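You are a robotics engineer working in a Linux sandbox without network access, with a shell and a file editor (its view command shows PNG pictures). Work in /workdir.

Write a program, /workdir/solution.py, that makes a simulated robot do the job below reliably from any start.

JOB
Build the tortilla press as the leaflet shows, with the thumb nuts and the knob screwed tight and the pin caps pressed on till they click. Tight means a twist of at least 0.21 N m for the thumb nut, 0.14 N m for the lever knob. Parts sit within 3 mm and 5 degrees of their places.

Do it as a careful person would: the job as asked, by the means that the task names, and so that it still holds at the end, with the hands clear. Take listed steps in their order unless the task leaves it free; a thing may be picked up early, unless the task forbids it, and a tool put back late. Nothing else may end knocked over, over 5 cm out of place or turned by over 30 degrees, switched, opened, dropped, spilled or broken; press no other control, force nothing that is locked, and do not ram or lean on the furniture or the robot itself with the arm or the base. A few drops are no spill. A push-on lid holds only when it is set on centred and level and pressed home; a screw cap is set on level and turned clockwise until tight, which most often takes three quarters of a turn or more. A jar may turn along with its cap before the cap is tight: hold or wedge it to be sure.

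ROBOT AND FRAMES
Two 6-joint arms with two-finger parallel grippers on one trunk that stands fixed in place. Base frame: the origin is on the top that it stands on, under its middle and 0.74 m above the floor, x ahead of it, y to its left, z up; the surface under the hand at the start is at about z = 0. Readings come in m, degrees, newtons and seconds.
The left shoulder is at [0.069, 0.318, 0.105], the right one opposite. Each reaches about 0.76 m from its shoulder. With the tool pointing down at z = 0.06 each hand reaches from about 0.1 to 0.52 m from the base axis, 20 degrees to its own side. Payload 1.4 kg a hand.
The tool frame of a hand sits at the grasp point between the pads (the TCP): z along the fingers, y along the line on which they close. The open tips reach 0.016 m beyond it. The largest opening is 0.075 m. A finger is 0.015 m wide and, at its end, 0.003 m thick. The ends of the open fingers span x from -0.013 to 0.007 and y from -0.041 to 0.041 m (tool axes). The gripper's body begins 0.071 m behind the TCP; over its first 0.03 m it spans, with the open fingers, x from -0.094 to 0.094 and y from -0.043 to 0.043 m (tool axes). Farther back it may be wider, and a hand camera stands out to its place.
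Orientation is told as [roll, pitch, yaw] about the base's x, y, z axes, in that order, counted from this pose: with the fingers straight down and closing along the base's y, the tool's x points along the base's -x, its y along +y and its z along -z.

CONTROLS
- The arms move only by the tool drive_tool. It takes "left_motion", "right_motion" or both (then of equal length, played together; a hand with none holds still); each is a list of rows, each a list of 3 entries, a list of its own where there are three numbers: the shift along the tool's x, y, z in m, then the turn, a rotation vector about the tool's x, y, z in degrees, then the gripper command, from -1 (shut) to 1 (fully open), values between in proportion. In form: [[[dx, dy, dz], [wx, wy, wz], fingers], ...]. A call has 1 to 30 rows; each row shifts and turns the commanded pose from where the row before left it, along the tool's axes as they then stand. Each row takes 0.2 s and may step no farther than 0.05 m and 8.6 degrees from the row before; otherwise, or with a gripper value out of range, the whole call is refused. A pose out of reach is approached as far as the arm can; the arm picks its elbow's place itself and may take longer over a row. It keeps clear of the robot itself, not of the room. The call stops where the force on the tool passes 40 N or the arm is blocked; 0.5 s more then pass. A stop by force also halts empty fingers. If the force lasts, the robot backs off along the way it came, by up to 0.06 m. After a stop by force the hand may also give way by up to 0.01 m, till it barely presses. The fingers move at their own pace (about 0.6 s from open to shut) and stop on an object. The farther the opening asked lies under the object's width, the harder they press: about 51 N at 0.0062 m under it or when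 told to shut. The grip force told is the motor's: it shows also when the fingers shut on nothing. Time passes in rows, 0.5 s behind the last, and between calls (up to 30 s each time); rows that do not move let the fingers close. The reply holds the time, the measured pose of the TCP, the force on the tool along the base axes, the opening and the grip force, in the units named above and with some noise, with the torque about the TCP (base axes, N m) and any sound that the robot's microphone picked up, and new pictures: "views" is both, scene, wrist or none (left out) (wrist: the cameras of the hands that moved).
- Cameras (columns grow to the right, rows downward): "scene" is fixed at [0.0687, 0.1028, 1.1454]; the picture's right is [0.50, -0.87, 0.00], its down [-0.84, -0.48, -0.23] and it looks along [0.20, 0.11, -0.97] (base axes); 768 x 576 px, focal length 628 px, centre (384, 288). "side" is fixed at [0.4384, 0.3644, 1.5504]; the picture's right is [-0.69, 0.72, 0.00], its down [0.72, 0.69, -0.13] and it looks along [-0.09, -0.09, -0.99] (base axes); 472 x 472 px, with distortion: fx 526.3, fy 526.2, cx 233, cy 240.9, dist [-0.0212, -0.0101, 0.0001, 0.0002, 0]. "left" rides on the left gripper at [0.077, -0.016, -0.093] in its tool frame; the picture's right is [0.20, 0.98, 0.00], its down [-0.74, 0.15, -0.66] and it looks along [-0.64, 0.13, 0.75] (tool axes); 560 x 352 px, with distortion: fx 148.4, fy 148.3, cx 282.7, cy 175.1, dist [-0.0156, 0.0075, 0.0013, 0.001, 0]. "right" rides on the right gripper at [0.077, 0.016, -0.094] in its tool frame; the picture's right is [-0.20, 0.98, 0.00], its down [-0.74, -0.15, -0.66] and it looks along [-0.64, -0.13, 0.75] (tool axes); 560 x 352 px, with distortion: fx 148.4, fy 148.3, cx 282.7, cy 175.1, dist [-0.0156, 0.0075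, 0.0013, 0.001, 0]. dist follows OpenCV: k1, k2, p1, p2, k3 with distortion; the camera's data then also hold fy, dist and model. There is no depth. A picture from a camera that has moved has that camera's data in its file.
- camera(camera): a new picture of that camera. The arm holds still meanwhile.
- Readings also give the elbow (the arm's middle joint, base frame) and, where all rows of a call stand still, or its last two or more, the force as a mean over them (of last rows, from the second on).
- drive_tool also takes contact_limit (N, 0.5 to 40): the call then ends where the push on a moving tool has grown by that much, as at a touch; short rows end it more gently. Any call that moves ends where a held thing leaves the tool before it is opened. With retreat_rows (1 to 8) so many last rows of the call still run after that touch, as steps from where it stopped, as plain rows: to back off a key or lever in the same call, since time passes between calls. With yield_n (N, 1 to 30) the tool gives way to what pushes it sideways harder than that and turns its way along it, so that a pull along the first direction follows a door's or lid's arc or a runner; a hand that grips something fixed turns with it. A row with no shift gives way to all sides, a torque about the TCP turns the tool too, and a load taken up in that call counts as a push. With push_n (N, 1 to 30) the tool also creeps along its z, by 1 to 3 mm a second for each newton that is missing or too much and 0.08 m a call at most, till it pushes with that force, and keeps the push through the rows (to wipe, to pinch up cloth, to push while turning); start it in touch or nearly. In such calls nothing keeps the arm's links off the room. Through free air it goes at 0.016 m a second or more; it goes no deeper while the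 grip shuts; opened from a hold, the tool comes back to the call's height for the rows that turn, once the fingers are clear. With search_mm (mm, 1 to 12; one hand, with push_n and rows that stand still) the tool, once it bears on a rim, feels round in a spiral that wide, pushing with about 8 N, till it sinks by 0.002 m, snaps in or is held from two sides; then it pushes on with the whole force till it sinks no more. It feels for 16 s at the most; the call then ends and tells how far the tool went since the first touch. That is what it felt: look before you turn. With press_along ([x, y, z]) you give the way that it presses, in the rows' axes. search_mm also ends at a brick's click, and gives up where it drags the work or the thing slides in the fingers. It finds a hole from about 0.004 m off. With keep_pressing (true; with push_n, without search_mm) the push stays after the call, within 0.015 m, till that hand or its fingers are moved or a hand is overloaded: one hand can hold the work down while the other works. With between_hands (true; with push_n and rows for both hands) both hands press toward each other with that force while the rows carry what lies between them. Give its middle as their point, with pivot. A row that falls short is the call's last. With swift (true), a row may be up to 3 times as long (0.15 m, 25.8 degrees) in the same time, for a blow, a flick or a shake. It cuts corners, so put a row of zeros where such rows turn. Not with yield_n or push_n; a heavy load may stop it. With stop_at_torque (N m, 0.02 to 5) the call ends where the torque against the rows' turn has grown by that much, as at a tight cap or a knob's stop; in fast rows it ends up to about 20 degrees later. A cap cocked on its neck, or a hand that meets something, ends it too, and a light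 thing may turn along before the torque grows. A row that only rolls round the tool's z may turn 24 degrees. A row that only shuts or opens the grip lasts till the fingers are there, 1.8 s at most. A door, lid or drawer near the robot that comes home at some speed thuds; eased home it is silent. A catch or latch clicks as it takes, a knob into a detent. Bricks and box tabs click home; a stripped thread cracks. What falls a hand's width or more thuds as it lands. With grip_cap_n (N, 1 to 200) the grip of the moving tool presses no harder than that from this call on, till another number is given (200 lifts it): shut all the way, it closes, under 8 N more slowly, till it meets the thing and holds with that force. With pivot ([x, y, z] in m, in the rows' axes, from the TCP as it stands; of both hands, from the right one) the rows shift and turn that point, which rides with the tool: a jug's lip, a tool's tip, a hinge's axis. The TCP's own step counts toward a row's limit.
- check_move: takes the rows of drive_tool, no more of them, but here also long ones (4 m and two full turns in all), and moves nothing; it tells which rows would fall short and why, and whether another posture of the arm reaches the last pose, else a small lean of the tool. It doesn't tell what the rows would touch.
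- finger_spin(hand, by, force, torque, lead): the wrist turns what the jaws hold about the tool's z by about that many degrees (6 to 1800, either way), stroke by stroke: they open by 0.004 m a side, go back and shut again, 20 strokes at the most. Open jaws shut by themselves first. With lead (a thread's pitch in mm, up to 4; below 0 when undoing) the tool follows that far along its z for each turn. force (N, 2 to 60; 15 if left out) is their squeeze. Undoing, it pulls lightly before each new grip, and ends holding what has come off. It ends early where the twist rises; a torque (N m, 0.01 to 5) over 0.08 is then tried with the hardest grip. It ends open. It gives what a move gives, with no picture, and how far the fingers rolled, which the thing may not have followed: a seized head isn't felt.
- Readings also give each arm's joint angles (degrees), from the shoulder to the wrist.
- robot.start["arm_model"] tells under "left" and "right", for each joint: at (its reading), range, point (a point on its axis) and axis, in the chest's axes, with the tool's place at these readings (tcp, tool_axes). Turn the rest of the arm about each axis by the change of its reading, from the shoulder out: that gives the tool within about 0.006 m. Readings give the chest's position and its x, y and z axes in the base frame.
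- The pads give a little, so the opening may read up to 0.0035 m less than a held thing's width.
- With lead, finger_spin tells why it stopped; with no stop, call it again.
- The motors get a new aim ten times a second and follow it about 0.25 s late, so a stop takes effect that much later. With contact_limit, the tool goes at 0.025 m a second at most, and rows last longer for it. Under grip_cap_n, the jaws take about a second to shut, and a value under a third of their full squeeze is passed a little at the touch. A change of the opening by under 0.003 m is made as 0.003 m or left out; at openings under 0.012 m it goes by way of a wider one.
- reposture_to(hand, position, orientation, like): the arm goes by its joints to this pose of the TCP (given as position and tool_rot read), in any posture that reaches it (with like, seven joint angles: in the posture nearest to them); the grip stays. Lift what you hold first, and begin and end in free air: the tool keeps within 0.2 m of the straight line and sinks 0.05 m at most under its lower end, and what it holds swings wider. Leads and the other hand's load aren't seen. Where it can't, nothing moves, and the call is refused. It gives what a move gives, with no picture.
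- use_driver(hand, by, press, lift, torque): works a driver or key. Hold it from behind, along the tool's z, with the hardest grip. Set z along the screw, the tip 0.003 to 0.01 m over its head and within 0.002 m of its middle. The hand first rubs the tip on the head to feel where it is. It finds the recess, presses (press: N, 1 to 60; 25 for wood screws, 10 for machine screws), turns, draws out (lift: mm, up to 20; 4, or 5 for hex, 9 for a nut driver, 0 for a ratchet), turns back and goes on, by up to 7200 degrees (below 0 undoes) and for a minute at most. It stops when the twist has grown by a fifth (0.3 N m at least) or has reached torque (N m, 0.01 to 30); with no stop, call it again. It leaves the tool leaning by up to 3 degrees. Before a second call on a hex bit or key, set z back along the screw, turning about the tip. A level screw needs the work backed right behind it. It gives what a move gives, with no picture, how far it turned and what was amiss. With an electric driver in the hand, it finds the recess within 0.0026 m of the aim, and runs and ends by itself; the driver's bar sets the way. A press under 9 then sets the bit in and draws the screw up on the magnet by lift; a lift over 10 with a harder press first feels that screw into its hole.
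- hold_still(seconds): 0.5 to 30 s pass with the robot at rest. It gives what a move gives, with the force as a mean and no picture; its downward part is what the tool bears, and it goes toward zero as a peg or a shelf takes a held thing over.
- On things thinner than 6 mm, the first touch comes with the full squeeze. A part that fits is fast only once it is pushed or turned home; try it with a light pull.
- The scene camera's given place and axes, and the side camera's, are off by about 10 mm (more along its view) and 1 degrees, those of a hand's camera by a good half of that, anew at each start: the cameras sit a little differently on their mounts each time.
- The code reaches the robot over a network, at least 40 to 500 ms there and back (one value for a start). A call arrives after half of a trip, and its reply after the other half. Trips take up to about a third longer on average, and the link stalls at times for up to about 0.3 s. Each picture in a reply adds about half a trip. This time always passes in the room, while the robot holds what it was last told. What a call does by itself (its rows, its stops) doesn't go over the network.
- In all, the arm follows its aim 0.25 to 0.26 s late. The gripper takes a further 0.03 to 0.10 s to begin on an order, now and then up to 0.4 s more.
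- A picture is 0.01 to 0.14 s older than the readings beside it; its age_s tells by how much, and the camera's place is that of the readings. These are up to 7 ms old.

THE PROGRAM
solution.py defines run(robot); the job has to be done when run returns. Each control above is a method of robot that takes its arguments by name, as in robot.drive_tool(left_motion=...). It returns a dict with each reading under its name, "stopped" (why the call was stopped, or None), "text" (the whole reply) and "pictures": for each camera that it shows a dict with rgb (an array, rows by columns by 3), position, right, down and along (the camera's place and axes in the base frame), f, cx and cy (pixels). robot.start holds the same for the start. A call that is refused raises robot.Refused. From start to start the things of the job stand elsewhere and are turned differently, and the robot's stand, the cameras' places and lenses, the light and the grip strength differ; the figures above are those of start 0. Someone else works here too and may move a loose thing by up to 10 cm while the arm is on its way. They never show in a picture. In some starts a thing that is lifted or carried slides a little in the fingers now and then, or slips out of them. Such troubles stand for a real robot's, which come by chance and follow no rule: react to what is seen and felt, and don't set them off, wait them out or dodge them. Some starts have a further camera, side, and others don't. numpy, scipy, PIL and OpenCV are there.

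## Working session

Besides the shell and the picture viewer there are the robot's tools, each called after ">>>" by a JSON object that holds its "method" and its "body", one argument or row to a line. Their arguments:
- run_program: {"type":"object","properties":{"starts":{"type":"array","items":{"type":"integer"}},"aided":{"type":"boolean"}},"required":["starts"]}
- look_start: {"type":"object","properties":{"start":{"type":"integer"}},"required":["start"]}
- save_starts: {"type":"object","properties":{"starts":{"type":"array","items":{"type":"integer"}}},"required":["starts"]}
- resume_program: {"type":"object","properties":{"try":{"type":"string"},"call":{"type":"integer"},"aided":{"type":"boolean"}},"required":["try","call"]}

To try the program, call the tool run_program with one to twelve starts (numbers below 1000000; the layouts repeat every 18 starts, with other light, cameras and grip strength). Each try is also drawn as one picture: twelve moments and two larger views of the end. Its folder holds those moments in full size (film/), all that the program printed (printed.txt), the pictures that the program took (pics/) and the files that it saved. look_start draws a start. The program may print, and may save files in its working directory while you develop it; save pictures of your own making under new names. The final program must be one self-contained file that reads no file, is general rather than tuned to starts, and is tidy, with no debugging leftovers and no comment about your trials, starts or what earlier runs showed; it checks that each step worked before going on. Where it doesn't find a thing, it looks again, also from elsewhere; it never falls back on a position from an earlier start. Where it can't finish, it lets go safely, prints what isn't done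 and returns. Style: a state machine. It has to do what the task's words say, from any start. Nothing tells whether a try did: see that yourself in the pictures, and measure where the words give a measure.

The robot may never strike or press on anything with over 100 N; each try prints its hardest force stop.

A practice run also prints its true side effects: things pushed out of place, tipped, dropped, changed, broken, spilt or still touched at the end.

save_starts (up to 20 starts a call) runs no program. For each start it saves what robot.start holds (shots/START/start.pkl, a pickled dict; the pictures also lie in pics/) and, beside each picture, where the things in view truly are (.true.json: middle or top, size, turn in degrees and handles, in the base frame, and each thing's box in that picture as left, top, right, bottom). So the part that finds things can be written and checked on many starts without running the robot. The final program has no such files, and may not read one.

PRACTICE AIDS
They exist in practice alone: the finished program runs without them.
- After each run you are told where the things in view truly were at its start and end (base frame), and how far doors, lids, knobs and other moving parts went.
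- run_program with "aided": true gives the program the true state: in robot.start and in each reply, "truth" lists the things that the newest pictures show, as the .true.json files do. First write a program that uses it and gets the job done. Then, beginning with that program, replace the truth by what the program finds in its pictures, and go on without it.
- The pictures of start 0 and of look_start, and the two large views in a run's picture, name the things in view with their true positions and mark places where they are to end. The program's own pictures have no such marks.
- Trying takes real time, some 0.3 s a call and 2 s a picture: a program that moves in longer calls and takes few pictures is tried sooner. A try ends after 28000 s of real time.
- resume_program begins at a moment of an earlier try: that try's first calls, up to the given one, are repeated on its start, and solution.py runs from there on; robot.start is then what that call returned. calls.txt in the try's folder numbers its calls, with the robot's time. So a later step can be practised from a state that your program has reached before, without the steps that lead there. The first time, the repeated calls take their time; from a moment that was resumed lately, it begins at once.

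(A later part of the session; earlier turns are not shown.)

```bash
cd /workdir; cat src/s07*.py src/s10*.py
```

```text
# ---------------------------------------------------------------------------------------------
# How each kind of part is gripped, lies and goes into its place
# ---------------------------------------------------------------------------------------------

Grip = namedtuple("Grip", "pose cost")
CLEARANCE = 0.006


class Handling(namedtuple("Handling", "widths grips turns seat_turns way travel marks")):
    """A part goes in against its way, from travel off, which is CLEARANCE before it could touch.

    turns leave its shape as it is, seat_turns its fit. widths are those that its grips close on,
    marks the points that have to meet (both in mm).
    """

    @property
    def width(self):
        return max(self.widths) * MM

    @property
    def keys(self):
        return np.array(self.marks) * MM

    @property
    def weights(self):
        return 1 - 0.7 * np.abs(self.way)


def pinch(point, leans, depth, yaw=0, cost=0.0, best_lean=0):
    """Grips that close along y turned by yaw, with point (mm) that far beyond the TCP."""
    return [Grip(shift(*np.array(point) * MM) @ turn(2, yaw) @ turn(1, lean) @ DOWN @ shift(z=-depth * MM),
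                 cost + ((lean - best_lean) / 45) ** 2) for lean in leans]


def both_ways(point, leans, depth, yaw=0, **options):
    return pinch(point, leans, depth, yaw, **options) + pinch(point, leans, depth, yaw + 180, **options)


def low_pinch(point, depth, **options):
    """Grips on a flat part: those that lean far stand higher, to keep the fingers off the table."""
    return pinch(point, FINE_LEANS, depth, **options) + pinch(np.add(point, (0, 0, 2)), (-54, -45, 45), depth, **options)


LEANS = range(-60, 46, 15)
FINE_LEANS = range(-36, 37, 9)
ONCE, TWICE, ALL_ROUND = turn(2, [0]), turn(2, [0, 180]), turn(2, np.arange(0, 360, 15))
EIGHT_FLATS, ANY_ROLL = turn(1, np.arange(0, 360, 45)), turn(1, np.arange(0, 360, 15))
HANDLING = {
    "fork": Handling((37.4, 27.6), pinch((0, 0, 75), LEANS, 2) + pinch((0, 0, 56), (-90, -75, -60), 2)
                     + both_ways((0, 16.8, 78), LEANS, 2, yaw=90, cost=3),
                     TWICE, TWICE, Z, 0.021, [(0, FORK_STUD_Y, 0), (0, -FORK_STUD_Y, 0)]),
    "hinge": Handling((37.4, 27.6), pinch((0, 0, 33), LEANS, 2) + both_ways((0, 16.8, 36), LEANS, 2, yaw=90, cost=3),
                      TWICE, TWICE, Z, 0.021, [(0, HINGE_STUD_Y, 0), (0, -HINGE_STUD_Y, 0)]),
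    "plate": Handling([28], [grip for x, cost in ((7.5, 0), (-4, 1), (-15, 2.5))
                              for grip in both_ways((x, 0, 34), range(-60, 43, 6), 3, cost=cost)],
                      ONCE, ONCE, Z, 0.037, [(PLATE_HOLE_X, 0, 20), (0, 0, 0)]),
    "lever": Handling([28], [grip for x in (0, -30, 30, -60, 60, -85)
                              for grip in both_ways((x, 0, 12), LEANS, 8, cost=(x / 50) ** 2)],
                      ONCE, ONCE, Z, 0.03, [(LEVER_HOLE_X, 0, 0), (0, 0, 0)]),
    "pad": Handling([28], [grip for x in (0, -26, 26) for grip in low_pinch((x, 0, 11), 10, cost=abs(x) / 20)],
                    TWICE, TWICE, Z, 0.018, [(25, 0, 0), (-25, 0, 0)]),
    "nut": Handling([27], low_pinch((0, 0, 11), 10.5), ALL_ROUND, ALL_ROUND, Z, 0.017, [(0, 0, 0)]),
    "knob": Handling([35], pinch((0, 0, 23), LEANS, 6), ALL_ROUND, ALL_ROUND, Z, 0.017, [(0, 0, 0)]),
    "pin": Handling([21.4], both_ways((0, 10.5, 0), FINE_LEANS, 10.5, yaw=90),
                    EIGHT_FLATS, ANY_ROLL, Y, 0.059, [(0, -SHANK, 0)]),
    "cap": Handling([21.9], both_ways((0, -2, 0), FINE_LEANS, 10.5, yaw=90),
                    EIGHT_FLATS, ANY_ROLL, -Y, 0.0215, [(0, CAP_HALF, 0)]),
}

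SCREWED, SWIVELLING, WATCHED = ("nut", "knob"), ("plate", "lever"), ("plate", "lever", "pin")
HOLDS = {"pin": both_ways((0, 10.5, 0), range(-90, 91, 15), 10.5, yaw=90),
         "cap": both_ways((0, -2, 0), range(-90, 91, 15), 10.5, yaw=90)}

MASSES = {"plate": 0.53, "fork": 0.32, "hinge": 0.27, "lever": 0.12, "nut": 0.055, "pin": 0.05,
          "pad": 0.04, "knob": 0.03, "cap": 0.01}
# How far a part may sit from its place, as deviations in mm and degrees.
PLAY = {"fork": ((0.5, 0.5, 0.1), (0.1, 0.1, 0.4)), "hinge": ((0.5, 0.5, 0.1), (0.1, 0.1, 0.4)),
        "plate": ((1, 1.5, 0.1), (0.1, 0.1, 1)), "lever": ((1, 1.5, 0.3), (0.3, 0.3, 1)),
        "pad": ((0.6, 0.6, 0.1), (0.1, 0.1, 1)), "nut": (0.3, 0.2), "knob": (0.3, 0.2),
        "pin": ((0.5, 1.5, 0.5), (1, 30, 1)), "cap": ((0.5, 1.5, 0.5), (1, 30, 1))}
CENTRES_OF_MASS = {"plate": (0.0075, 0, 0.015), "fork": (0, 0, 0.026), "hinge": (0, 0, 0.01)}


def at(x=0, y=0, z=0):
    return shift(x * MM, y * MM, z * MM)


def spiral(step, axis=2, yaw=0.0):
    """Poses spread evenly (step in mm) across an axis, ever farther out and turned a little to and fro."""
    angles = np.arange(1, 11) * 137.5
    arms = np.outer(step * MM * np.sqrt(np.arange(1, 11)), X)
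    return raised(turn(2, yaw * np.sin(angles * 2 * DEG)), 1, (turn(axis, angles)[:, :3, :3] @ arms[..., None])[..., 0])


# Where to try next, from its supposed place, when a part has come down on a rim.
SIDEWAYS = np.array([at(y=side * y) for y in (1.2, 2.4, 3.6, 4.8) for side in (1, -1)])
TAPS = {"plate": SIDEWAYS, "lever": SIDEWAYS, "fork": spiral(1.1, yaw=0.9), "hinge": spiral(1.1, yaw=0.8),
        "pad": spiral(1.1, yaw=1.5), "nut": spiral(0.9), "knob": spiral(0.9),
        "pin": spiral(1.6, 1), "cap": spiral(1.6, 1)}


# The leaflet's steps: each part with its place on a part that is already there.
Step = namedtuple("Step", "name kind anchor seat")
LEAFLET = [
    Step("lever bracket", "fork", "base", at(FORK_X, 0, BOARD_TOP)),
    Step("hinge bracket", "hinge", "base", at(HINGE_X, 0, BOARD_TOP)),
    *(Step(f"thumb nut {n}", "nut", "base", at(x, y, BOARD_TOP + FOOT)) for n, (x, y) in enumerate(STUDS, 1)),
    Step("plate", "plate", "base", at(0, 0, BOARD_TOP)),
    Step("hinge pin", "pin", "hinge bracket", at(0, EAR_OUTSIDE, HINGE_HOLE_Z)),
    Step("hinge cap", "cap", "hinge bracket", at(0, -EAR_OUTSIDE - CAP_HALF, HINGE_HOLE_Z)),
    Step("wear pad", "pad", "plate", at(PEGS_X, 0, RIB_TOP)),
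    Step("lever", "lever", "base", at(FORK_X - LEVER_HOLE_X, 0, BOARD_TOP + RIB_TOP + PAD_TOP)),
    Step("lever pin", "pin", "lever bracket", at(0, EAR_OUTSIDE, FORK_HOLE_Z)),
    Step("lever cap", "cap", "lever bracket", at(0, -EAR_OUTSIDE - CAP_HALF, FORK_HOLE_Z)),
    Step("knob", "knob", "lever", at(LEVER_STUD_X, 0, LEVER_TOP)),
]


def grip_poses(kind):
    return np.array([grip.pose for grip in HANDLING[kind].grips])


def grip_costs(kind):
    return np.array([grip.cost for grip in HANDLING[kind].grips])


# ---------------------------------------------------------------------------------------------
# Choosing hands, grips and places
# ---------------------------------------------------------------------------------------------

HOVER = 0.035
WIDE, NARROW = 0.014, 0.007
STROKE_STEP = 12
SNAP_FORCE = 18.0
FURTHER_RELAY = 12.0

# grip: the hand in the thing's frame. way: along which it leaves. place: where the thing goes.
Move = namedtuple("Move", "cost arm thing grip way place is_relay")
Strokes = namedtuple("Strokes", "cost arm axis grip sweep")
Options = namedtuple("Options", "poses ways costs")


def cheapest(poses, ways, costs):
    """Keeps the cheapest option in each row."""
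    rows, best = np.arange(len(costs)), costs.argmin(1)
    return Options(poses[rows, best], np.broadcast_to(ways, costs.shape + (3,))[rows, best], costs[rows, best])


def yielding(arm, qs, way):
    """A cost for how far the aims must lie beyond the hand to press along way."""
    aims = qs + joint_torques(qs, [(6, PINCH, way * SNAP_FORCE)]) * (1 / NM_PER_DEGREE + arm.joints.sag)
    lead = norm((chain(aims)[-1] - chain(qs)[-1])[:, :3, 3])
    return 2 * (lead / 0.1) ** 2 + 5 * ramp(arm.slack(aims), 2, -4)


class Planner(Finder):
    def room(self, arm, opening, without, alone=False):
        """An empty hand's space with the other arm parked, or left out."""
        space, other = self.space(arm, opening, without, carrying=False), self.other(arm)
        space.other = None if alone else other.balls(self.parking(other), FULL_OPENING)
        return space

    def rate_picks(self, arm, thing, T, ask=False):
        """For each grip, the best way to take a thing lying at T: from above, or along the fingers."""
        how = HANDLING[thing.kind]
        space = self.room(arm, how.width + WIDE, [thing])
        poses = T @ how.turns @ grip_poses(thing.kind)[:, None]
        ways = np.concatenate([np.broadcast_to(Z, poses.shape[:2] + (3,)), -poses[..., :3, 2]], 1)
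        poses = np.concatenate([poses, poses], 1)
        costs = np.where(ways[..., 2] > 0.6, space.rate(poses, ways, HOVER) + 2 * (1 - ways[..., 2]), np.inf)
        if ask:
            costs[self.barred(space, poses, ways, costs + grip_costs(thing.kind)[:, None])] = np.inf
        return cheapest(poses, ways, costs)

    def barred(self, space, poses, ways, costs):
        """Which picks to drop: those near the arm's foot, but for a few that the robot says it allows."""
        arm, near, allowed = space.arm, np.isfinite(costs), 0
        qs = arm.solve(raised(poses[near][:, None], (HOVER, HOVER / 2, 0), ways[near][:, None]))
        near[near.copy()] = np.minimum(space.zone_gap(qs[:, 0]), space.zone_gap(qs[:, -1])) < 0.022
        worth = near & (costs < costs[~near].min(initial=np.inf))
        for i in np.argsort(np.where(worth, costs, np.inf), None)[:min(worth.sum(), 30)]:
            i = np.unravel_index(i, costs.shape)
            self.park(arm)
            if abs(arm.opening - space.opening) > 1 * MM:
                self.set_fingers(arm, space.opening)
            outward = unit((poses[i][:3, 3] - arm.mount[:3, 3]) * (1, 1, 0))
            hover, grip = arm.solve(raised(raised(poses[i], (HOVER, 0), ways[i]), -0.003, outward))
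            if self.permits(arm, [OVERLOOK + SWIVEL * hover[0], space.nudged(hover, outward * 0.08), hover, grip]):
                near[i], allowed = False, allowed + 1
                if allowed == 4:
                    break
        return near

    def rate_puts(self, arm, thing, T, pin=None):
        """For each grip, the best way to bring a thing to T; a cap needs the other hand on its pin."""
        how = HANDLING[thing.kind]
        poses, way = T @ how.seat_turns @ grip_poses(thing.kind)[:, None], T[:3, :3] @ how.way
        costs = self.room(arm, how.width + NARROW, [thing], pin).rate(poses, way, how.travel)
        if pin:
            good = np.isfinite(costs)
            costs[good] += self.rate_pairs(arm, poses[good], pin)[1].min(0, initial=np.inf)
        return cheapest(poses, way, costs)

    def rate_holds(self, arm, thing):
        """The ways to take hold of a pin's head or a cap where it sits."""
        space = self.room(arm, HANDLING[thing.kind].width + WIDE, [thing], alone=True)
        poses = thing.pose @ ANY_ROLL @ np.array([grip.pose for grip in HOLDS[thing.kind]])[:, None]
        costs = space.rate(poses, -poses[..., :3, 2], HOVER)
        return poses[np.isfinite(costs)], costs[np.isfinite(costs)]

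    def rate_pairs(self, arm, poses, pin):
        """The other hand's holds on a pin, and the cost of each with each of this hand's poses at the cap."""
        other, way = self.other(arm), pin.pose[:3, 1]
        if not len(poses) or arm.side * way[1] > 0:
            return [], np.zeros((0, len(poses)))
        holds, costs = self.rate_holds(other, pin)
        if not len(holds):
            return [], np.zeros((0, len(poses)))
        qs, other_qs = arm.solve(poses), other.solve(holds)
        balls, (others, radii) = arm.balls(qs, 0.03), other.balls(other_qs, 0.03)
        gaps = np.array([ball_clearance(*balls, centres, radii) for centres in others])
        costs = (costs + yielding(other, other_qs, -way))[:, None] + yielding(arm, qs, way)
        return holds, np.where(gaps > 0.004, costs + 3 * ramp(gaps, 0.025, 0) ** 2, np.inf)

    def plan_move(self, things, T, pin=None):
        """The best move of one of things to T, or else to a place from which it can go on to T."""
        puts = {arm: self.rate_puts(arm, things[0], T, pin) for arm in self.arms}
        picks = {(thing, arm): self.rate_picks(arm, thing, thing.pose, ask=True) for thing in things for arm in self.arms}
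        move = min((self.join(arm, thing, picks[thing, arm], puts[arm]) for thing, arm in picks),
                   key=lambda move: move.cost)
        if move.cost > 4 + min(options.costs.min() for options in puts.values()):
            for thing in things:
                relay = self.plan_relay(thing, {arm: picks[thing, arm] for arm in self.arms}, puts)
                move = relay if relay and relay.cost + 2 < move.cost else move
        if move.cost > 100:
            raise Trouble(f"no grip takes the {things[0].kind} to its place")
        return move

    def join(self, arm, thing, picks, puts):
        costs = picks.costs + puts.costs + grip_costs(thing.kind)
        i = costs.argmin()
        grip = inv(thing.pose) @ picks.poses[i]
        return Move(costs[i], arm, thing, grip, picks.ways[i], puts.poses[i] @ inv(grip), False)

    def plan_regrip(self, arm, thing):
        """The best grip on a part where it sits."""
        picks = self.rate_picks(arm, thing, thing.pose)
        return self.join(arm, thing, picks, picks)

    def vacant_spots(self, thing):
        """Poses at which a thing could lie on the table, and how far from everything else."""
        cells = grid(np.arange(80) * 0.01, np.arange(-100, 100) * 0.01, [0.005])
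        gaps = np.minimum((self.walls - cells @ WALL_WAYS.T).min(1), cells[:, 0])
        for shape, T in [(t.shape, t.pose) for t in self.things if t is not thing] + [(STAND, np.eye(4))]:
            for height in (0, 0.03):
                gaps = np.minimum(gaps, shape_distance(shape, apply(inv(T), cells + Z * height)))
        random = np.random.default_rng(len(self.belief.frames) + int(self.reply["t"]))
        spots = stands(random.uniform((0.05, -0.7, 0), (0.62, 0.7, 360), (12000, 3))) @ GUISES[thing.kind].lying
        body = grid(*(np.linspace(a, b, 2 + int((b - a) / 0.02)) for a, b in zip(thing.shape.low[:2], thing.shape.high)), [0])
        i, j = np.moveaxis(np.rint(apply(spots, body)[..., :2] / 0.01).astype(int), -1, 0)
        room = gaps.reshape(80, 200)[np.clip(i, 0, 79), np.clip(j + 100, 0, 199)].min(1)
        return spots[room > 0.015], room[room > 0.015]

    def plan_relay(self, thing, picks, puts):
        """A move to a free place on the table, where some hand can take the thing anew."""
        spots, room = self.vacant_spots(thing)
        puts = {arm: options._replace(costs=np.minimum(options.costs, options.costs.min() + FURTHER_RELAY))
                for arm, options in puts.items()}
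        turns = HANDLING[thing.kind].turns
        poses = turns[turns[:, 2, 2] > 0.99][::1 + len(turns) // 12] @ grip_poses(thing.kind)[:, None]
        spots, room = (values[:300000 // poses[..., 0, 0].size] for values in (spots, room))
        first, second = [], []
        for arm in self.arms:
            into, tools = inv(arm.foot.pose), spots[:, None, None] @ poses
            slack = np.minimum(*(arm.slack(unchain(into @ shift(z=z) @ tools) - arm.joints.offsets) for z in (0, HOVER)))
            costs = 2 * ramp(slack.max(2), 12, 0) ** 2 + 1e3 * (slack.max(2) < 3) + grip_costs(thing.kind)
            first.append((costs + picks[arm].costs).min(1))
            second.append((costs + puts[arm].costs).min(1))
        extras = 2 * ramp(room, 0.045, 0.01) ** 2 + 2 * norm(spots[:, :3, 3] - thing.centre)
        hopes = np.min(first, 0) + np.min(second, 0) + extras
        best = None
        for i in np.argsort(hopes)[:25]:
            if hopes[i] > (best.cost - 0.7 if best else 100):
                break
            there = {arm: self.rate_picks(arm, thing, spots[i]) for arm in self.arms}
            move = min((self.join(arm, thing, picks[arm], there[arm]) for arm in self.arms), key=lambda m: m.cost)
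            cost = move.cost + extras[i] + min(self.join(arm, thing, there[arm], puts[arm]).cost for arm in self.arms)
            if cost < (best.cost if best else 100):
                best = move._replace(cost=cost, is_relay=True)
        return best

    def plan_set_down(self, arm):
        """The move that puts what a hand holds on a free place near by."""
        thing, how = arm.held, HANDLING[arm.held.kind]
        spots, room = self.vacant_spots(thing)
        costs = 2 * ramp(room, 0.045, 0.01) ** 2 + 5 * norm(spots[:, :3, 3] - thing.centre)
        poses = spots[:, None] @ how.turns[::1 + len(how.turns) // 12] @ inv(thing.local)
        costs = np.where((arm.slack(arm.solve(poses)) > 8) & (poses[..., 2, 2] < -0.4), costs[:, None], np.inf)
        likeliest = costs.argsort(None)[:300]
        poses, costs = poses.reshape(-1, 4, 4)[likeliest], costs.ravel()[likeliest]
        costs += self.room(arm, how.width + WIDE, [thing]).rate(poses, Z, HOVER)
        if not np.isfinite(costs).any():
            raise Trouble(f"there is no place for the {thing.kind}")
        return Move(costs.min(), arm, thing, inv(thing.local), Z, poses[costs.argmin()] @ thing.local, True)

    def plan_strokes(self, thing, T):
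        """The hand and grip that can turn a part at its seat T farthest in one stroke."""
        plans = []
        for arm in self.arms:
            axes, grips = T @ turn(2, -np.arange(0, 360, STROKE_STEP)), grip_poses(thing.kind)
            space = self.room(arm, HANDLING[thing.kind].width + WIDE, [thing])
            free = space.rate(axes @ grips[:, None], Z, 0.02) < 2.6
            runs = np.stack([np.roll(free, -k, 1) for k in range(len(axes))], -1).cumprod(-1).sum(-1)
            for grip, run, cost in zip(grips, runs, grip_costs(thing.kind)):
                sweep = min(run.max() - 1, 15) * STROKE_STEP
                if sweep > 0:
                    start = (run.argmax() + (run.max() - 1 - sweep // STROKE_STEP) // 2) % len(axes)
                    plans.append(Strokes(200 / sweep + cost, arm, axes[start], grip, sweep))
        if not plans:
            raise Trouble(f"no hand can turn the {thing.kind}")
        return min(plans, key=lambda plan: plan.cost)
```

```bash
cd /workdir; cat src/s09*.py
```

```text
# ---------------------------------------------------------------------------------------------
# Finding the parts
# ---------------------------------------------------------------------------------------------

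# A sighting counts when its likeness in colour plus twice its edge score reaches the bar.
Guise = namedtuple("Guise", "count paint lying yaws bar")
GUISES = {
    "base": Guise(1, "wood", shift(), range(-90, 90, 10), 2.0),
    "plate": Guise(1, "wood", shift(), range(0, 360, 10), 1.85),
    "leaflet": Guise(1, "print", turn(1, 30), range(-42, 43, 7), 1.9),
    "lever": Guise(1, "wood", shift(), range(0, 180, 5), 1.85),
    "hinge": Guise(1, "light", shift(), range(0, 180, 9), 1.85),
    "fork": Guise(1, "dark", shift(), range(0, 180, 9), 1.7),
    "rest": Guise(1, "wood", shift(), range(0, 180, 10), 1.6),
    "pad": Guise(1, "light", shift(), range(0, 180, 15), 2.0),
    "knob": Guise(1, "red", shift(), range(0, 360, 360), 1.9),
    "nut": Guise(4, "brass", shift(), range(0, 360, 360), 1.8),
    "pin": Guise(2, "dark", at(z=11.2), range(0, 360, 12), 1.35),
    "cap": Guise(2, "red", at(z=11.1), range(-60, 90, 60), 1.4),
}
RIVALS = (("base", "plate"), ("leaflet",), ("lever", "hinge", "fork", "rest", "pad"), ("knob", "nut", "pin", "cap"))
GROOVES = [end @ at(x, 29) for end in TWICE for x in (-30, 30)]
TWO_ENDED, PROVEN = ("base", "plate", "lever", "cap"), 4.0
RING, MATCH = 32, 0.5
SWIVEL = np.eye(6)[0]
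OVERLOOK, DRAWN_UP = np.array([0, 0, -5, 85, 0, 0]), np.array([0, -22, -8, 78, 0, 0])
TOUR = ((0, 90), (45, -100), (-40, 0), (15, 0), (-55, 100), (0, -100), (60, 90), (-55, -100))


@cache
def probes(kind):
    """Points inside a part as it lies, and two rings round it: on the table and at its top."""
    shape, lying = SHAPES[kind], GUISES[kind].lying
    points = np.random.default_rng(0).uniform(shape.low, shape.high, (4000, 3))
    inner = np.any([(points @ normals.T < offsets - 1 * MM).all(1) for normals, offsets, *_ in shape.solids], 0)
    body = apply(lying, shape.points)
    hull = cv2.convexHull(body[:, :2].astype(np.float32), clockwise=False)[:, 0]
    sides = np.roll(hull, -1, 0) - hull
    ends = np.cumsum(norm(sides))
    stations = np.linspace(0, ends[-1], RING, endpoint=False)
    i = np.searchsorted(ends, stations)
    along = unit(sides[i])
    rim = hull[i] + sides[i] - along * (ends[i] - stations)[:, None]
    rim += along[:, ::-1] * (1, -1) * (0.005 + 0.04 * shape.radius)
    return np.vstack([ring(rim, 0), ring(rim, body[:, 2].max()), apply(lying, points[inner][:48])])


@cache
def marks(kind):
    """The edges of a part that would lie elsewhere if it were turned end for end."""
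    shape = copy.copy(SHAPES[kind])
    odd = cKDTree(apply(TWICE[1], shape.points)).query(shape.points)[0] > 2 * MM
    shape.samples = [np.vstack(shape.samples)[odd]]
    return shape.done()


def marks_proof(picture, kind, T, hidden):
    """How much better a part's marks meet the picture's edges at T than turned end for end."""
    fits = [refine(picture, marks(kind), U, spread(0.3, 0.1), hidden, np.zeros(6)) for U in T @ TWICE]
    return sum(sign * (fit.score - 0.22) * fit.size for sign, fit in zip((1, -1), fits) if fit)


def mouth_proof(picture, kind, T, hidden):
    """Whether a cap's end that faces the camera has a hole in it, or none, as it should at T."""
    facing = unit(inv(T)[:3, 3])[1]
    face = np.vstack([disc(radius, corners=16) for radius in (6.8, 8, 1.2, 2.5, 3.8)])
    points = apply(T, ring(face, np.sign(facing) * CAP_HALF, "y") * MM)
    if abs(facing) < 0.5 or norm(T[:3, 3]) > 0.3 or hidden(points).any() or not picture.cells(points)[0].all():
        return 0.0
    values, plane = picture.rgb[picture.cells(points)][:, 0], np.c_[face, np.ones(len(face))]
    misses = values - plane @ np.linalg.lstsq(plane[:32], values[:32], rcond=None)[0]
    rim, middle = (np.sqrt(np.mean(some ** 2)) for some in (misses[:32], misses[32:]))
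    return np.sign(facing) * np.clip(6 * (middle / (rim + 0.5) - 1.9), -5, 5) * (rim < 5)


def largest_first(thing):
    return thing.kind == "leaflet", -thing.shape.radius


def stands(spots):
    """Poses on the table from rows of x, y and yaw."""
    poses = turn(2, spots[:, 2])
    poses[:, :2, 3] = spots[:, :2]
    return poses


def onto_table(camera, points):
    """Where the lines of sight through points meet the table, all in the camera's frame."""
    fall = np.maximum(-points @ camera[2, :3], 0.1 * norm(points))
    return points * (camera[2, 3] / fall)[..., None]


def resemblance(picture, kind, cells, free):
    """From a part's probes: the share of it in free view, and how much that looks like the part."""
    free = free * (cells[0] > 0)
    paint, table = (picture.paints[name][cells] * free for name in (GUISES[kind].paint, "table"))
    shown = free[..., 2 * RING:].mean(-1)
    painted = (paint + free - table)[..., 2 * RING:].mean(-1) / np.maximum(shown, 0.01) - 1
    other = free - paint if kind == "leaflet" else np.maximum(table, 0.4 * (free - paint))
    clear = np.maximum(other[..., :RING], other[..., RING:2 * RING])
    known = np.maximum(np.minimum(free[..., :RING], free[..., RING:2 * RING]), clear)
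    return shown, np.maximum(painted, 0) * (clear + 0.5 * (1 - known)).mean(-1)


class Search:
    """Looks through one picture for parts of the right colour and outline with table round them."""

    def __init__(self, picture, camera, hidden):
        self.picture, self.into, self.eye = picture, inv(camera), camera[:3, 3]
        columns, rows = (np.arange(2, size, 4) for size in picture.size)
        self.rays = picture.rays(grid(rows, columns)[:, ::-1])
        covered = hidden(onto_table(camera, self.rays)).reshape(len(rows), -1).astype(np.uint8)
        self.free = 1 - cv2.resize(cv2.dilate(covered, np.ones((2, 2))), tuple(picture.size))

    def match(self, kind, poses, in_view):
        """Scores for poses on the table; they fade where less than the share in_view is shown."""
        scores = []
        for some in np.array_split(poses, 1 + len(poses) // 1000):
            cells = self.picture.cells(apply(self.into @ some, probes(kind)))
            shown, likeness = resemblance(self.picture, kind, cells, self.free[cells])
            scores.append(likeness * ramp(shown, in_view - 0.3, in_view))
        return np.concatenate(scores)

    def candidates(self, kind, count, walls, in_view):
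        """The likeliest poses on the table for a kind of part."""
        shape, guise = SHAPES[kind], GUISES[kind]
        breadth = np.median(shape.high - shape.low)
        step, centre = np.clip(breadth / 5, 0.004, 0.02), probes(kind)[2 * RING:].mean(0)
        places = grid(np.arange(-0.02, walls[0] + 0.02, step), np.arange(-walls[2], walls[1], step), centre[2:])
        far, cells = norm(places - self.eye), self.picture.cells(apply(self.into, places))
        painted = cv2.dilate(self.picture.paints[guise.paint], np.ones((5, 5)))[cells] > 0.5
        places = places[painted & (self.picture.paints["table"][cells] < 0.6) & (self.free[cells] > 0) & (cells[0] > 0)
                        & (self.eye[2] > 0.4 * far) & (self.picture.focal[0] * breadth > 8 * far)]
        spots = np.c_[np.repeat(places[:, :2], len(guise.yaws), 0), np.tile(guise.yaws, len(places))]
        spots[:, :2] -= apply(turn(2, spots[:, 2]), centre)[:, :2]
        scores = self.match(kind, stands(spots), in_view)
        found = []
        while len(found) < count and len(spots) and scores.max() > 0.6 * MATCH:
            spot = spots[scores.argmax()]
            scores[norm(spots[:, :2] - spot[:2]) < max(0.6 * shape.radius, 0.016)] = 0
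            for share in (0.5, 0.25):
                near = spot + grid(*[range(-2, 3)] * 3) * share * (step, step, guise.yaws.step % 360)
                values = self.match(kind, stands(near), in_view)
                spot = near[values > values.max() - 0.01].mean(0)
            found.append(stands(spot[None])[0])
        return found


class Finder(Rig):
    """Keeps track of which things are found and which are missing."""

    def __init__(self, robot):
        super().__init__(robot)
        self.missing = [Thing(self.belief, kind) for kind, guise in GUISES.items() for _ in range(guise.count)]
        self.fixed_cameras = {name: Frame(self.belief, None, Picture(data).stated_pose, spread((10, 10, 15), 1))
                              for name, data in robot.start["pictures"].items() if name not in SIDES}

    def forget(self, thing):
        self.things.remove(thing)
        self.missing.append(thing)

    def doubt(self, viewer, thing):
        """How far, across the line of sight, a thing may lie from where a camera expects it."""
        T, _, covariance = self.belief.relation(viewer, thing)
        sight = unit(inv(T)[:3, 3] - thing.shape.middle)
        A = (np.eye(3) - np.outer(sight, sight)) @ adjoint(pose(None, -thing.shape.middle))[:3]
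        return np.sqrt(np.trace(A @ covariance @ A.T))

    def recheck(self, picture, viewer, thing, leeway=None):
        """Measures a thing that lies on the table; forgets it if it plainly is not there."""
        hidden, guise = self.screen(viewer, [thing]), GUISES[thing.kind]

        def probe(T):
            points = apply(T @ inv(guise.lying), probes(thing.kind))
            return picture.cells(points), ~hidden(onto_table(viewer.pose, points))

        T = inv(viewer.pose) @ thing.pose
        doubt = self.doubt(viewer, thing) / thing.shape.radius
        (rows, columns), free = probe(T)
        shown = (free & (rows > 0))[2 * RING:]
        if doubt > 0.6 + 0.006 / thing.shape.radius or (shown.mean() < 0.15 and thing.kind != "base"):
            return None
        fit = self.observe(picture, viewer, thing, leeway,
                           lambda U: doubt < 0.2 or resemblance(picture, thing.kind, *probe(U))[1] > 0.3)
        sight = viewer.pose[:3, 3] - thing.centre
        pixels = picture.focal[0] * np.median(thing.shape.high - thing.shape.low) / norm(sight)
        if doubt < 0.3 and pixels > 8 and not (fit and 1.3 + 2 * fit.score > guise.bar):
            bare = (picture.paints["table"][rows, columns][2 * RING:] * shown).mean() > 0.55
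            if bare or (shown.mean() > 0.85 and norm(sight) < 0.25 and unit(sight)[2] > 0.7):
                self.forget(thing)
                return None
        if fit:
            thing.seen_close |= norm(sight) < 0.3 and shown.mean() > 0.6
            self.tell_ends(picture, viewer, thing)
        return fit

    def tell_ends(self, picture, viewer, thing):
        """Weighs the marks that tell one end of a thing from the other; turns it round if they say so."""
        if thing.kind in TWO_ENDED and thing.proof < 5 * PROVEN:
            T, hidden = inv(viewer.pose) @ thing.pose, self.screen(viewer, [thing])
            thing.proof += (mouth_proof if thing.kind == "cap" else marks_proof)(picture, thing.kind, T, hidden)
            if thing.proof < -1:
                thing.rebase(TWICE[1])
                thing.proof = -thing.proof

    def crowded(self, thing, viewer):
        """Whether a thing would lie in another, or could be one of its kind that is known already."""
        points = apply(thing.pose @ inv(GUISES[thing.kind].lying), probes(thing.kind)[2 * RING:])
        for other in self.things:
            if (shape_distance(other.shape, apply(inv(other.pose), points)) < 0).mean() > 0.2:
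                return True
            if other.kind == thing.kind and norm(other.centre - thing.centre) < 0.015 + 2.5 * self.doubt(viewer, other):
                return True
        return False

    def try_place(self, picture, viewer, thing, stand):
        """Sets a missing thing where the search puts it, and gives its fit there."""
        guise = GUISES[thing.kind]
        thing.put(None, stand @ guise.lying, spread(0.01, 0.01))
        thing.blur(thing.looseness((60, 60, 0.15), (0.05, 0.05, 0.45 * guise.yaws.step)))
        if self.crowded(thing, viewer):
            return None
        T, _, prior = self.belief.relation(viewer, thing)
        sight = unit(inv(T)[:3, 3] - thing.shape.middle)
        located = np.pad(np.eye(3) - np.outer(sight, sight), (0, 3)) / (0.002 + 0.045 * thing.shape.radius) ** 2
        fit = fit_shape(picture, thing.shape, T, np.linalg.inv(np.linalg.inv(prior) + located), self.screen(viewer))
        return fit if fit and fit.score > GOOD_FIT and fit.size > 15 else None

    def offers(self, picture, viewer, search, kind, leniency):
        """Places where a missing kind of part seems to lie, as (merit, kind, stand)."""
        wanted, in_view = [thing for thing in self.missing if thing.kind == kind], 0.9 - leniency
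        places = search.candidates(kind, len(wanted) + 2, self.walls, in_view) if wanted else []
        if wanted and kind == "pin":
            places += [t.pose @ groove for t in self.things if t.kind == "rest" for groove in GROOVES]
        for stand in places:
            score = search.match(kind, stand[None], in_view)[0]
            fit = score > MATCH and self.try_place(picture, viewer, wanted[0], stand)
            if fit and score + 2 * fit.score > GUISES[kind].bar - leniency:
                yield score + 2 * fit.score - GUISES[kind].bar, kind, stand

    def scan(self, picture, viewer, leniency=0.0):
        """Checks the known things in a picture, and looks through it for the missing ones."""
        for thing in sorted(self.things, key=largest_first):
            if thing.parent is None:
                self.recheck(picture, viewer, thing, self.leeway(thing) if thing.kind == "cap" else None)
        search = Search(picture, viewer.pose, self.screen(viewer))
        self.note_table(picture, viewer, search)
        for kinds in RIVALS:
            offers = [offer for kind in kinds for offer in self.offers(picture, viewer, search, kind, leniency)]
            for _, kind, stand in sorted(offers, key=lambda offer: -offer[0]):
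                thing = next((thing for thing in self.missing if thing.kind == kind), None)
                fit = thing and self.try_place(picture, viewer, thing, stand)
                if fit:
                    self.belief.absorb(viewer, thing, fit)
                    self.missing.remove(thing)
                    self.things.append(thing)
                    thing.proof, thing.seen_close = 0.0, False
                    self.tell_ends(picture, viewer, thing)
            if offers:
                search = Search(picture, viewer.pose, self.screen(viewer))

    def note_table(self, picture, viewer, search):
        """Walls may stand at the table's edges: widens the free room to the table that is surely there."""
        table = cv2.erode(((picture.paints["table"] > 0.7) & (search.free > 0)).astype(np.uint8), np.ones((5, 5)))
        rays = search.rays[table[2::4, 2::4].ravel() > 0]
        rays = rays[-rays @ viewer.pose[2, :3] > 0.35 * norm(rays)]
        if len(rays) > 50:
            J = viewer.jacobian()
            errors = 2 * np.linalg.cholesky(J @ self.belief.covariance @ J.T).T
            reaches = [np.sort(apply(camera, onto_table(camera, rays)) @ WALL_WAYS.T, 0)[-8]
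                       for camera in viewer.pose @ twist(np.vstack([errors, -errors]))]
            self.walls = np.maximum(self.walls, np.min(reaches, 0))

    def look(self, arm, *wanted, others=0):
        """Measures the wanted things, and some others in view; tells whether it saw the first."""
        picture = self.wrist_picture(arm)
        into = inv(arm.camera.pose)
        points = {t: apply(into, t.centre) for t in self.things if t not in wanted and t.parent is None}
        shown = [t for t, point in points.items() if picture.shows(point, picture.project(point))]
        shown.sort(key=lambda t: norm(points[t]) - 1.5 * t.shape.radius)
        fits = {}
        for thing in sorted({*wanted, *shown[:others]}, key=largest_first):
            if thing is arm.held and thing.kind == "pin":
                continue  # It swings in the fingers along this camera's line of sight.
            measure = self.recheck if thing.parent is None else self.observe
            fits[thing] = measure(picture, arm.camera, thing, self.leeway(thing) if thing in wanted else None)
        return fits.get(wanted[0]) is not None

    def scan_with(self, camera, leniency=0.0):
        """Scans a new picture from a hand, or from a fixed camera given by name."""
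        if camera in self.arms:
            self.scan(self.wrist_picture(camera), camera.camera, leniency)
        else:
            self.scan(self.picture(camera), self.fixed_cameras[camera], leniency)

    def parking(self, arm):
        """A posture drawn up and swung as far out of the way as the walls allow."""
        qs = DRAWN_UP + np.outer((80, 60, 40, 20, 10, 0, -15), SWIVEL) * arm.side
        gaps = Space(arm, FULL_OPENING, [], self.walls).clearance(qs)
        return qs[np.minimum(gaps, 0.02).argmax()]

    def park(self, arm):
        q = self.parking(arm)
        if np.abs(arm.q - q).max() > 8:
            self.travel(arm, q)

    def view(self, arm, thing, avoid=()):
        """Brings a hand's camera near a thing, away from the places to avoid; tells whether it could."""
        yaw, lean, back, aside = grid(np.arange(0, 360, 20), (20, 0, -20, -40), (0, 0.03, 0.07), (0.03, 0, -0.04)).T
        poses = shift(*thing.centre) @ turn(2, yaw) @ turn(1, lean) @ DOWN
        poses = poses @ twist(np.outer(aside, np.r_[X, 0, 0, 0]) - np.outer(back + 0.07 + thing.shape.radius / 2, np.r_[Z, 0, 0, 0]))
        qs, eyes = arm.solve(poses), (poses @ arm.camera.local)[:, :3, 3]
        sights = unit(eyes - thing.centre)
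        costs = norm(qs - arm.q) / 150 + back / 0.05 + np.abs(aside) / 0.06 + 3 * np.abs(sights[:, 2] - 0.8)
        if thing.kind == "cap":
            costs -= 5 * np.abs(sights @ thing.pose[:3, 1])
        for eye in avoid:
            costs += 3 * ramp(norm(eyes - eye), 0.15, 0)
        good, space = np.flatnonzero(arm.slack(qs) > 4), self.space(arm, FULL_OPENING)
        good = good[np.minimum(space.clearance(qs[good]), space.zone_gap(qs[good])) > 0.025]
        if len(good):
            self.travel(arm, qs[good[costs[good].argmin()]], FULL_OPENING)
        return len(good) > 0

    def watch(self, arm, thing, base, postures=()):
        """Brings a hand's camera to where it best tells how a part stands to the base.

        It keeps clear of the other arm, also in further postures. Tells whether it found a place.
        """
        how, other, count = HANDLING[thing.kind], self.other(arm), 8000
        point, random = apply(thing.pose, how.keys[0]), np.random.default_rng(int(self.reply["t"]))
        yaw, lean, tilt, far = random.uniform((0, -70, -30, 0.07), (360, 30, 30, 0.24), (count, 4)).T
        poses = turn(2, yaw) @ turn(1, lean) @ turn(0, tilt) @ DOWN
        sights = unit(np.c_[random.uniform((-0.9, -0.7), (0.9, 0.1), (count, 2)), np.ones(count)]) * far[:, None]
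        poses[:, :3, 3] = point - (poses[:, :3, :3] @ apply(arm.camera.local, sights)[..., None])[..., 0]
        qs = arm.solve(poses)
        qs = qs[arm.slack(qs) > 4][:400]
        space, balls = self.space(arm, FULL_OPENING), [other.balls(q, FULL_OPENING / 2) for q in (other.q, *postures)]
        space.other = tuple(map(np.concatenate, zip(*balls)))
        qs = qs[np.minimum(space.clearance(qs), space.zone_gap(qs)) > 0.025][:60]
        priors = {thing: thing.looseness(3, 3), base: base.looseness(3, 1)}
        assemblies = {thing: ([thing], thing.shape), base: self.assembly(base)}

        def vagueness(q):
            total = 0.0
            with arm.supposing(q):
                for each, (members, shape) in assemblies.items():
                    T = inv(arm.camera.pose) @ each.pose
                    chosen = arm.lens.outline(shape, T, self.screen(arm.camera, members), gap=4)[0]
                    motion = arm.lens.sensitivity(shape, T, chosen)
                    after = np.linalg.inv(np.linalg.inv(priors[each]) + motion.T @ motion / (1 + len(chosen) / 100))
                    for key in how.keys:
                        A = adjoint(inv(thing.pose @ shift(*key)) @ each.pose)[:3] * how.weights[:, None]
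                        total += np.trace(A @ after @ A.T)
            return total

        for q in sorted(qs, key=vagueness)[:3]:
            if self.space(arm, FULL_OPENING).route(arm.q, q) is not None:
                self.travel(arm, q, FULL_OPENING)
                return True
        return False

    def tour(self, wanted):
        """Looks over the table from ever more places, and ever less strictly, while wanted() holds."""
        for leniency in (0.0, 0.15, 0.3):
            for swivel, roll in TOUR:
                for name in self.fixed_cameras:
                    if wanted():
                        self.scan_with(name, leniency)
                for arm in self.arms:
                    q = OVERLOOK + arm.side * np.array([swivel, 0, 0, 0, 0, roll])
                    if wanted() and self.space(arm, FULL_OPENING).clearance(q[None])[0] > ROOMY:
                        self.travel(arm, q, FULL_OPENING)
                        self.scan_with(arm, leniency)

    def seek(self, kind, wanted):
        """Looks for the missing things of a kind where they were last, then all over the table."""
        for thing in [thing for thing in self.missing if thing.kind == kind and thing.seen_close]:
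            for arm in self.nearest_arms(thing):
                if wanted():
                    self.park(self.other(arm))
                    if self.view(arm, thing):
                        self.scan_with(arm)
        if wanted():
            for arm in self.arms:
                self.park(arm)
        self.tour(wanted)

    def inspect(self, thing, arms):
        """Looks at a thing from close by until it is measured and its ends are told apart."""
        eyes = []
        for arm in [arm for arm in arms for _ in range(2)]:
            if thing not in self.things or thing.seen_close and (thing.kind not in TWO_ENDED or thing.proof > PROVEN):
                return
            self.park(self.other(arm))
            if self.view(arm, thing, eyes):
                eyes.append(arm.camera.pose[:3, 3])
                self.scan_with(arm)

    def nearest_arms(self, thing):
        return sorted(self.arms, key=lambda arm: norm(arm.mount[:3, 3] - thing.centre))
```

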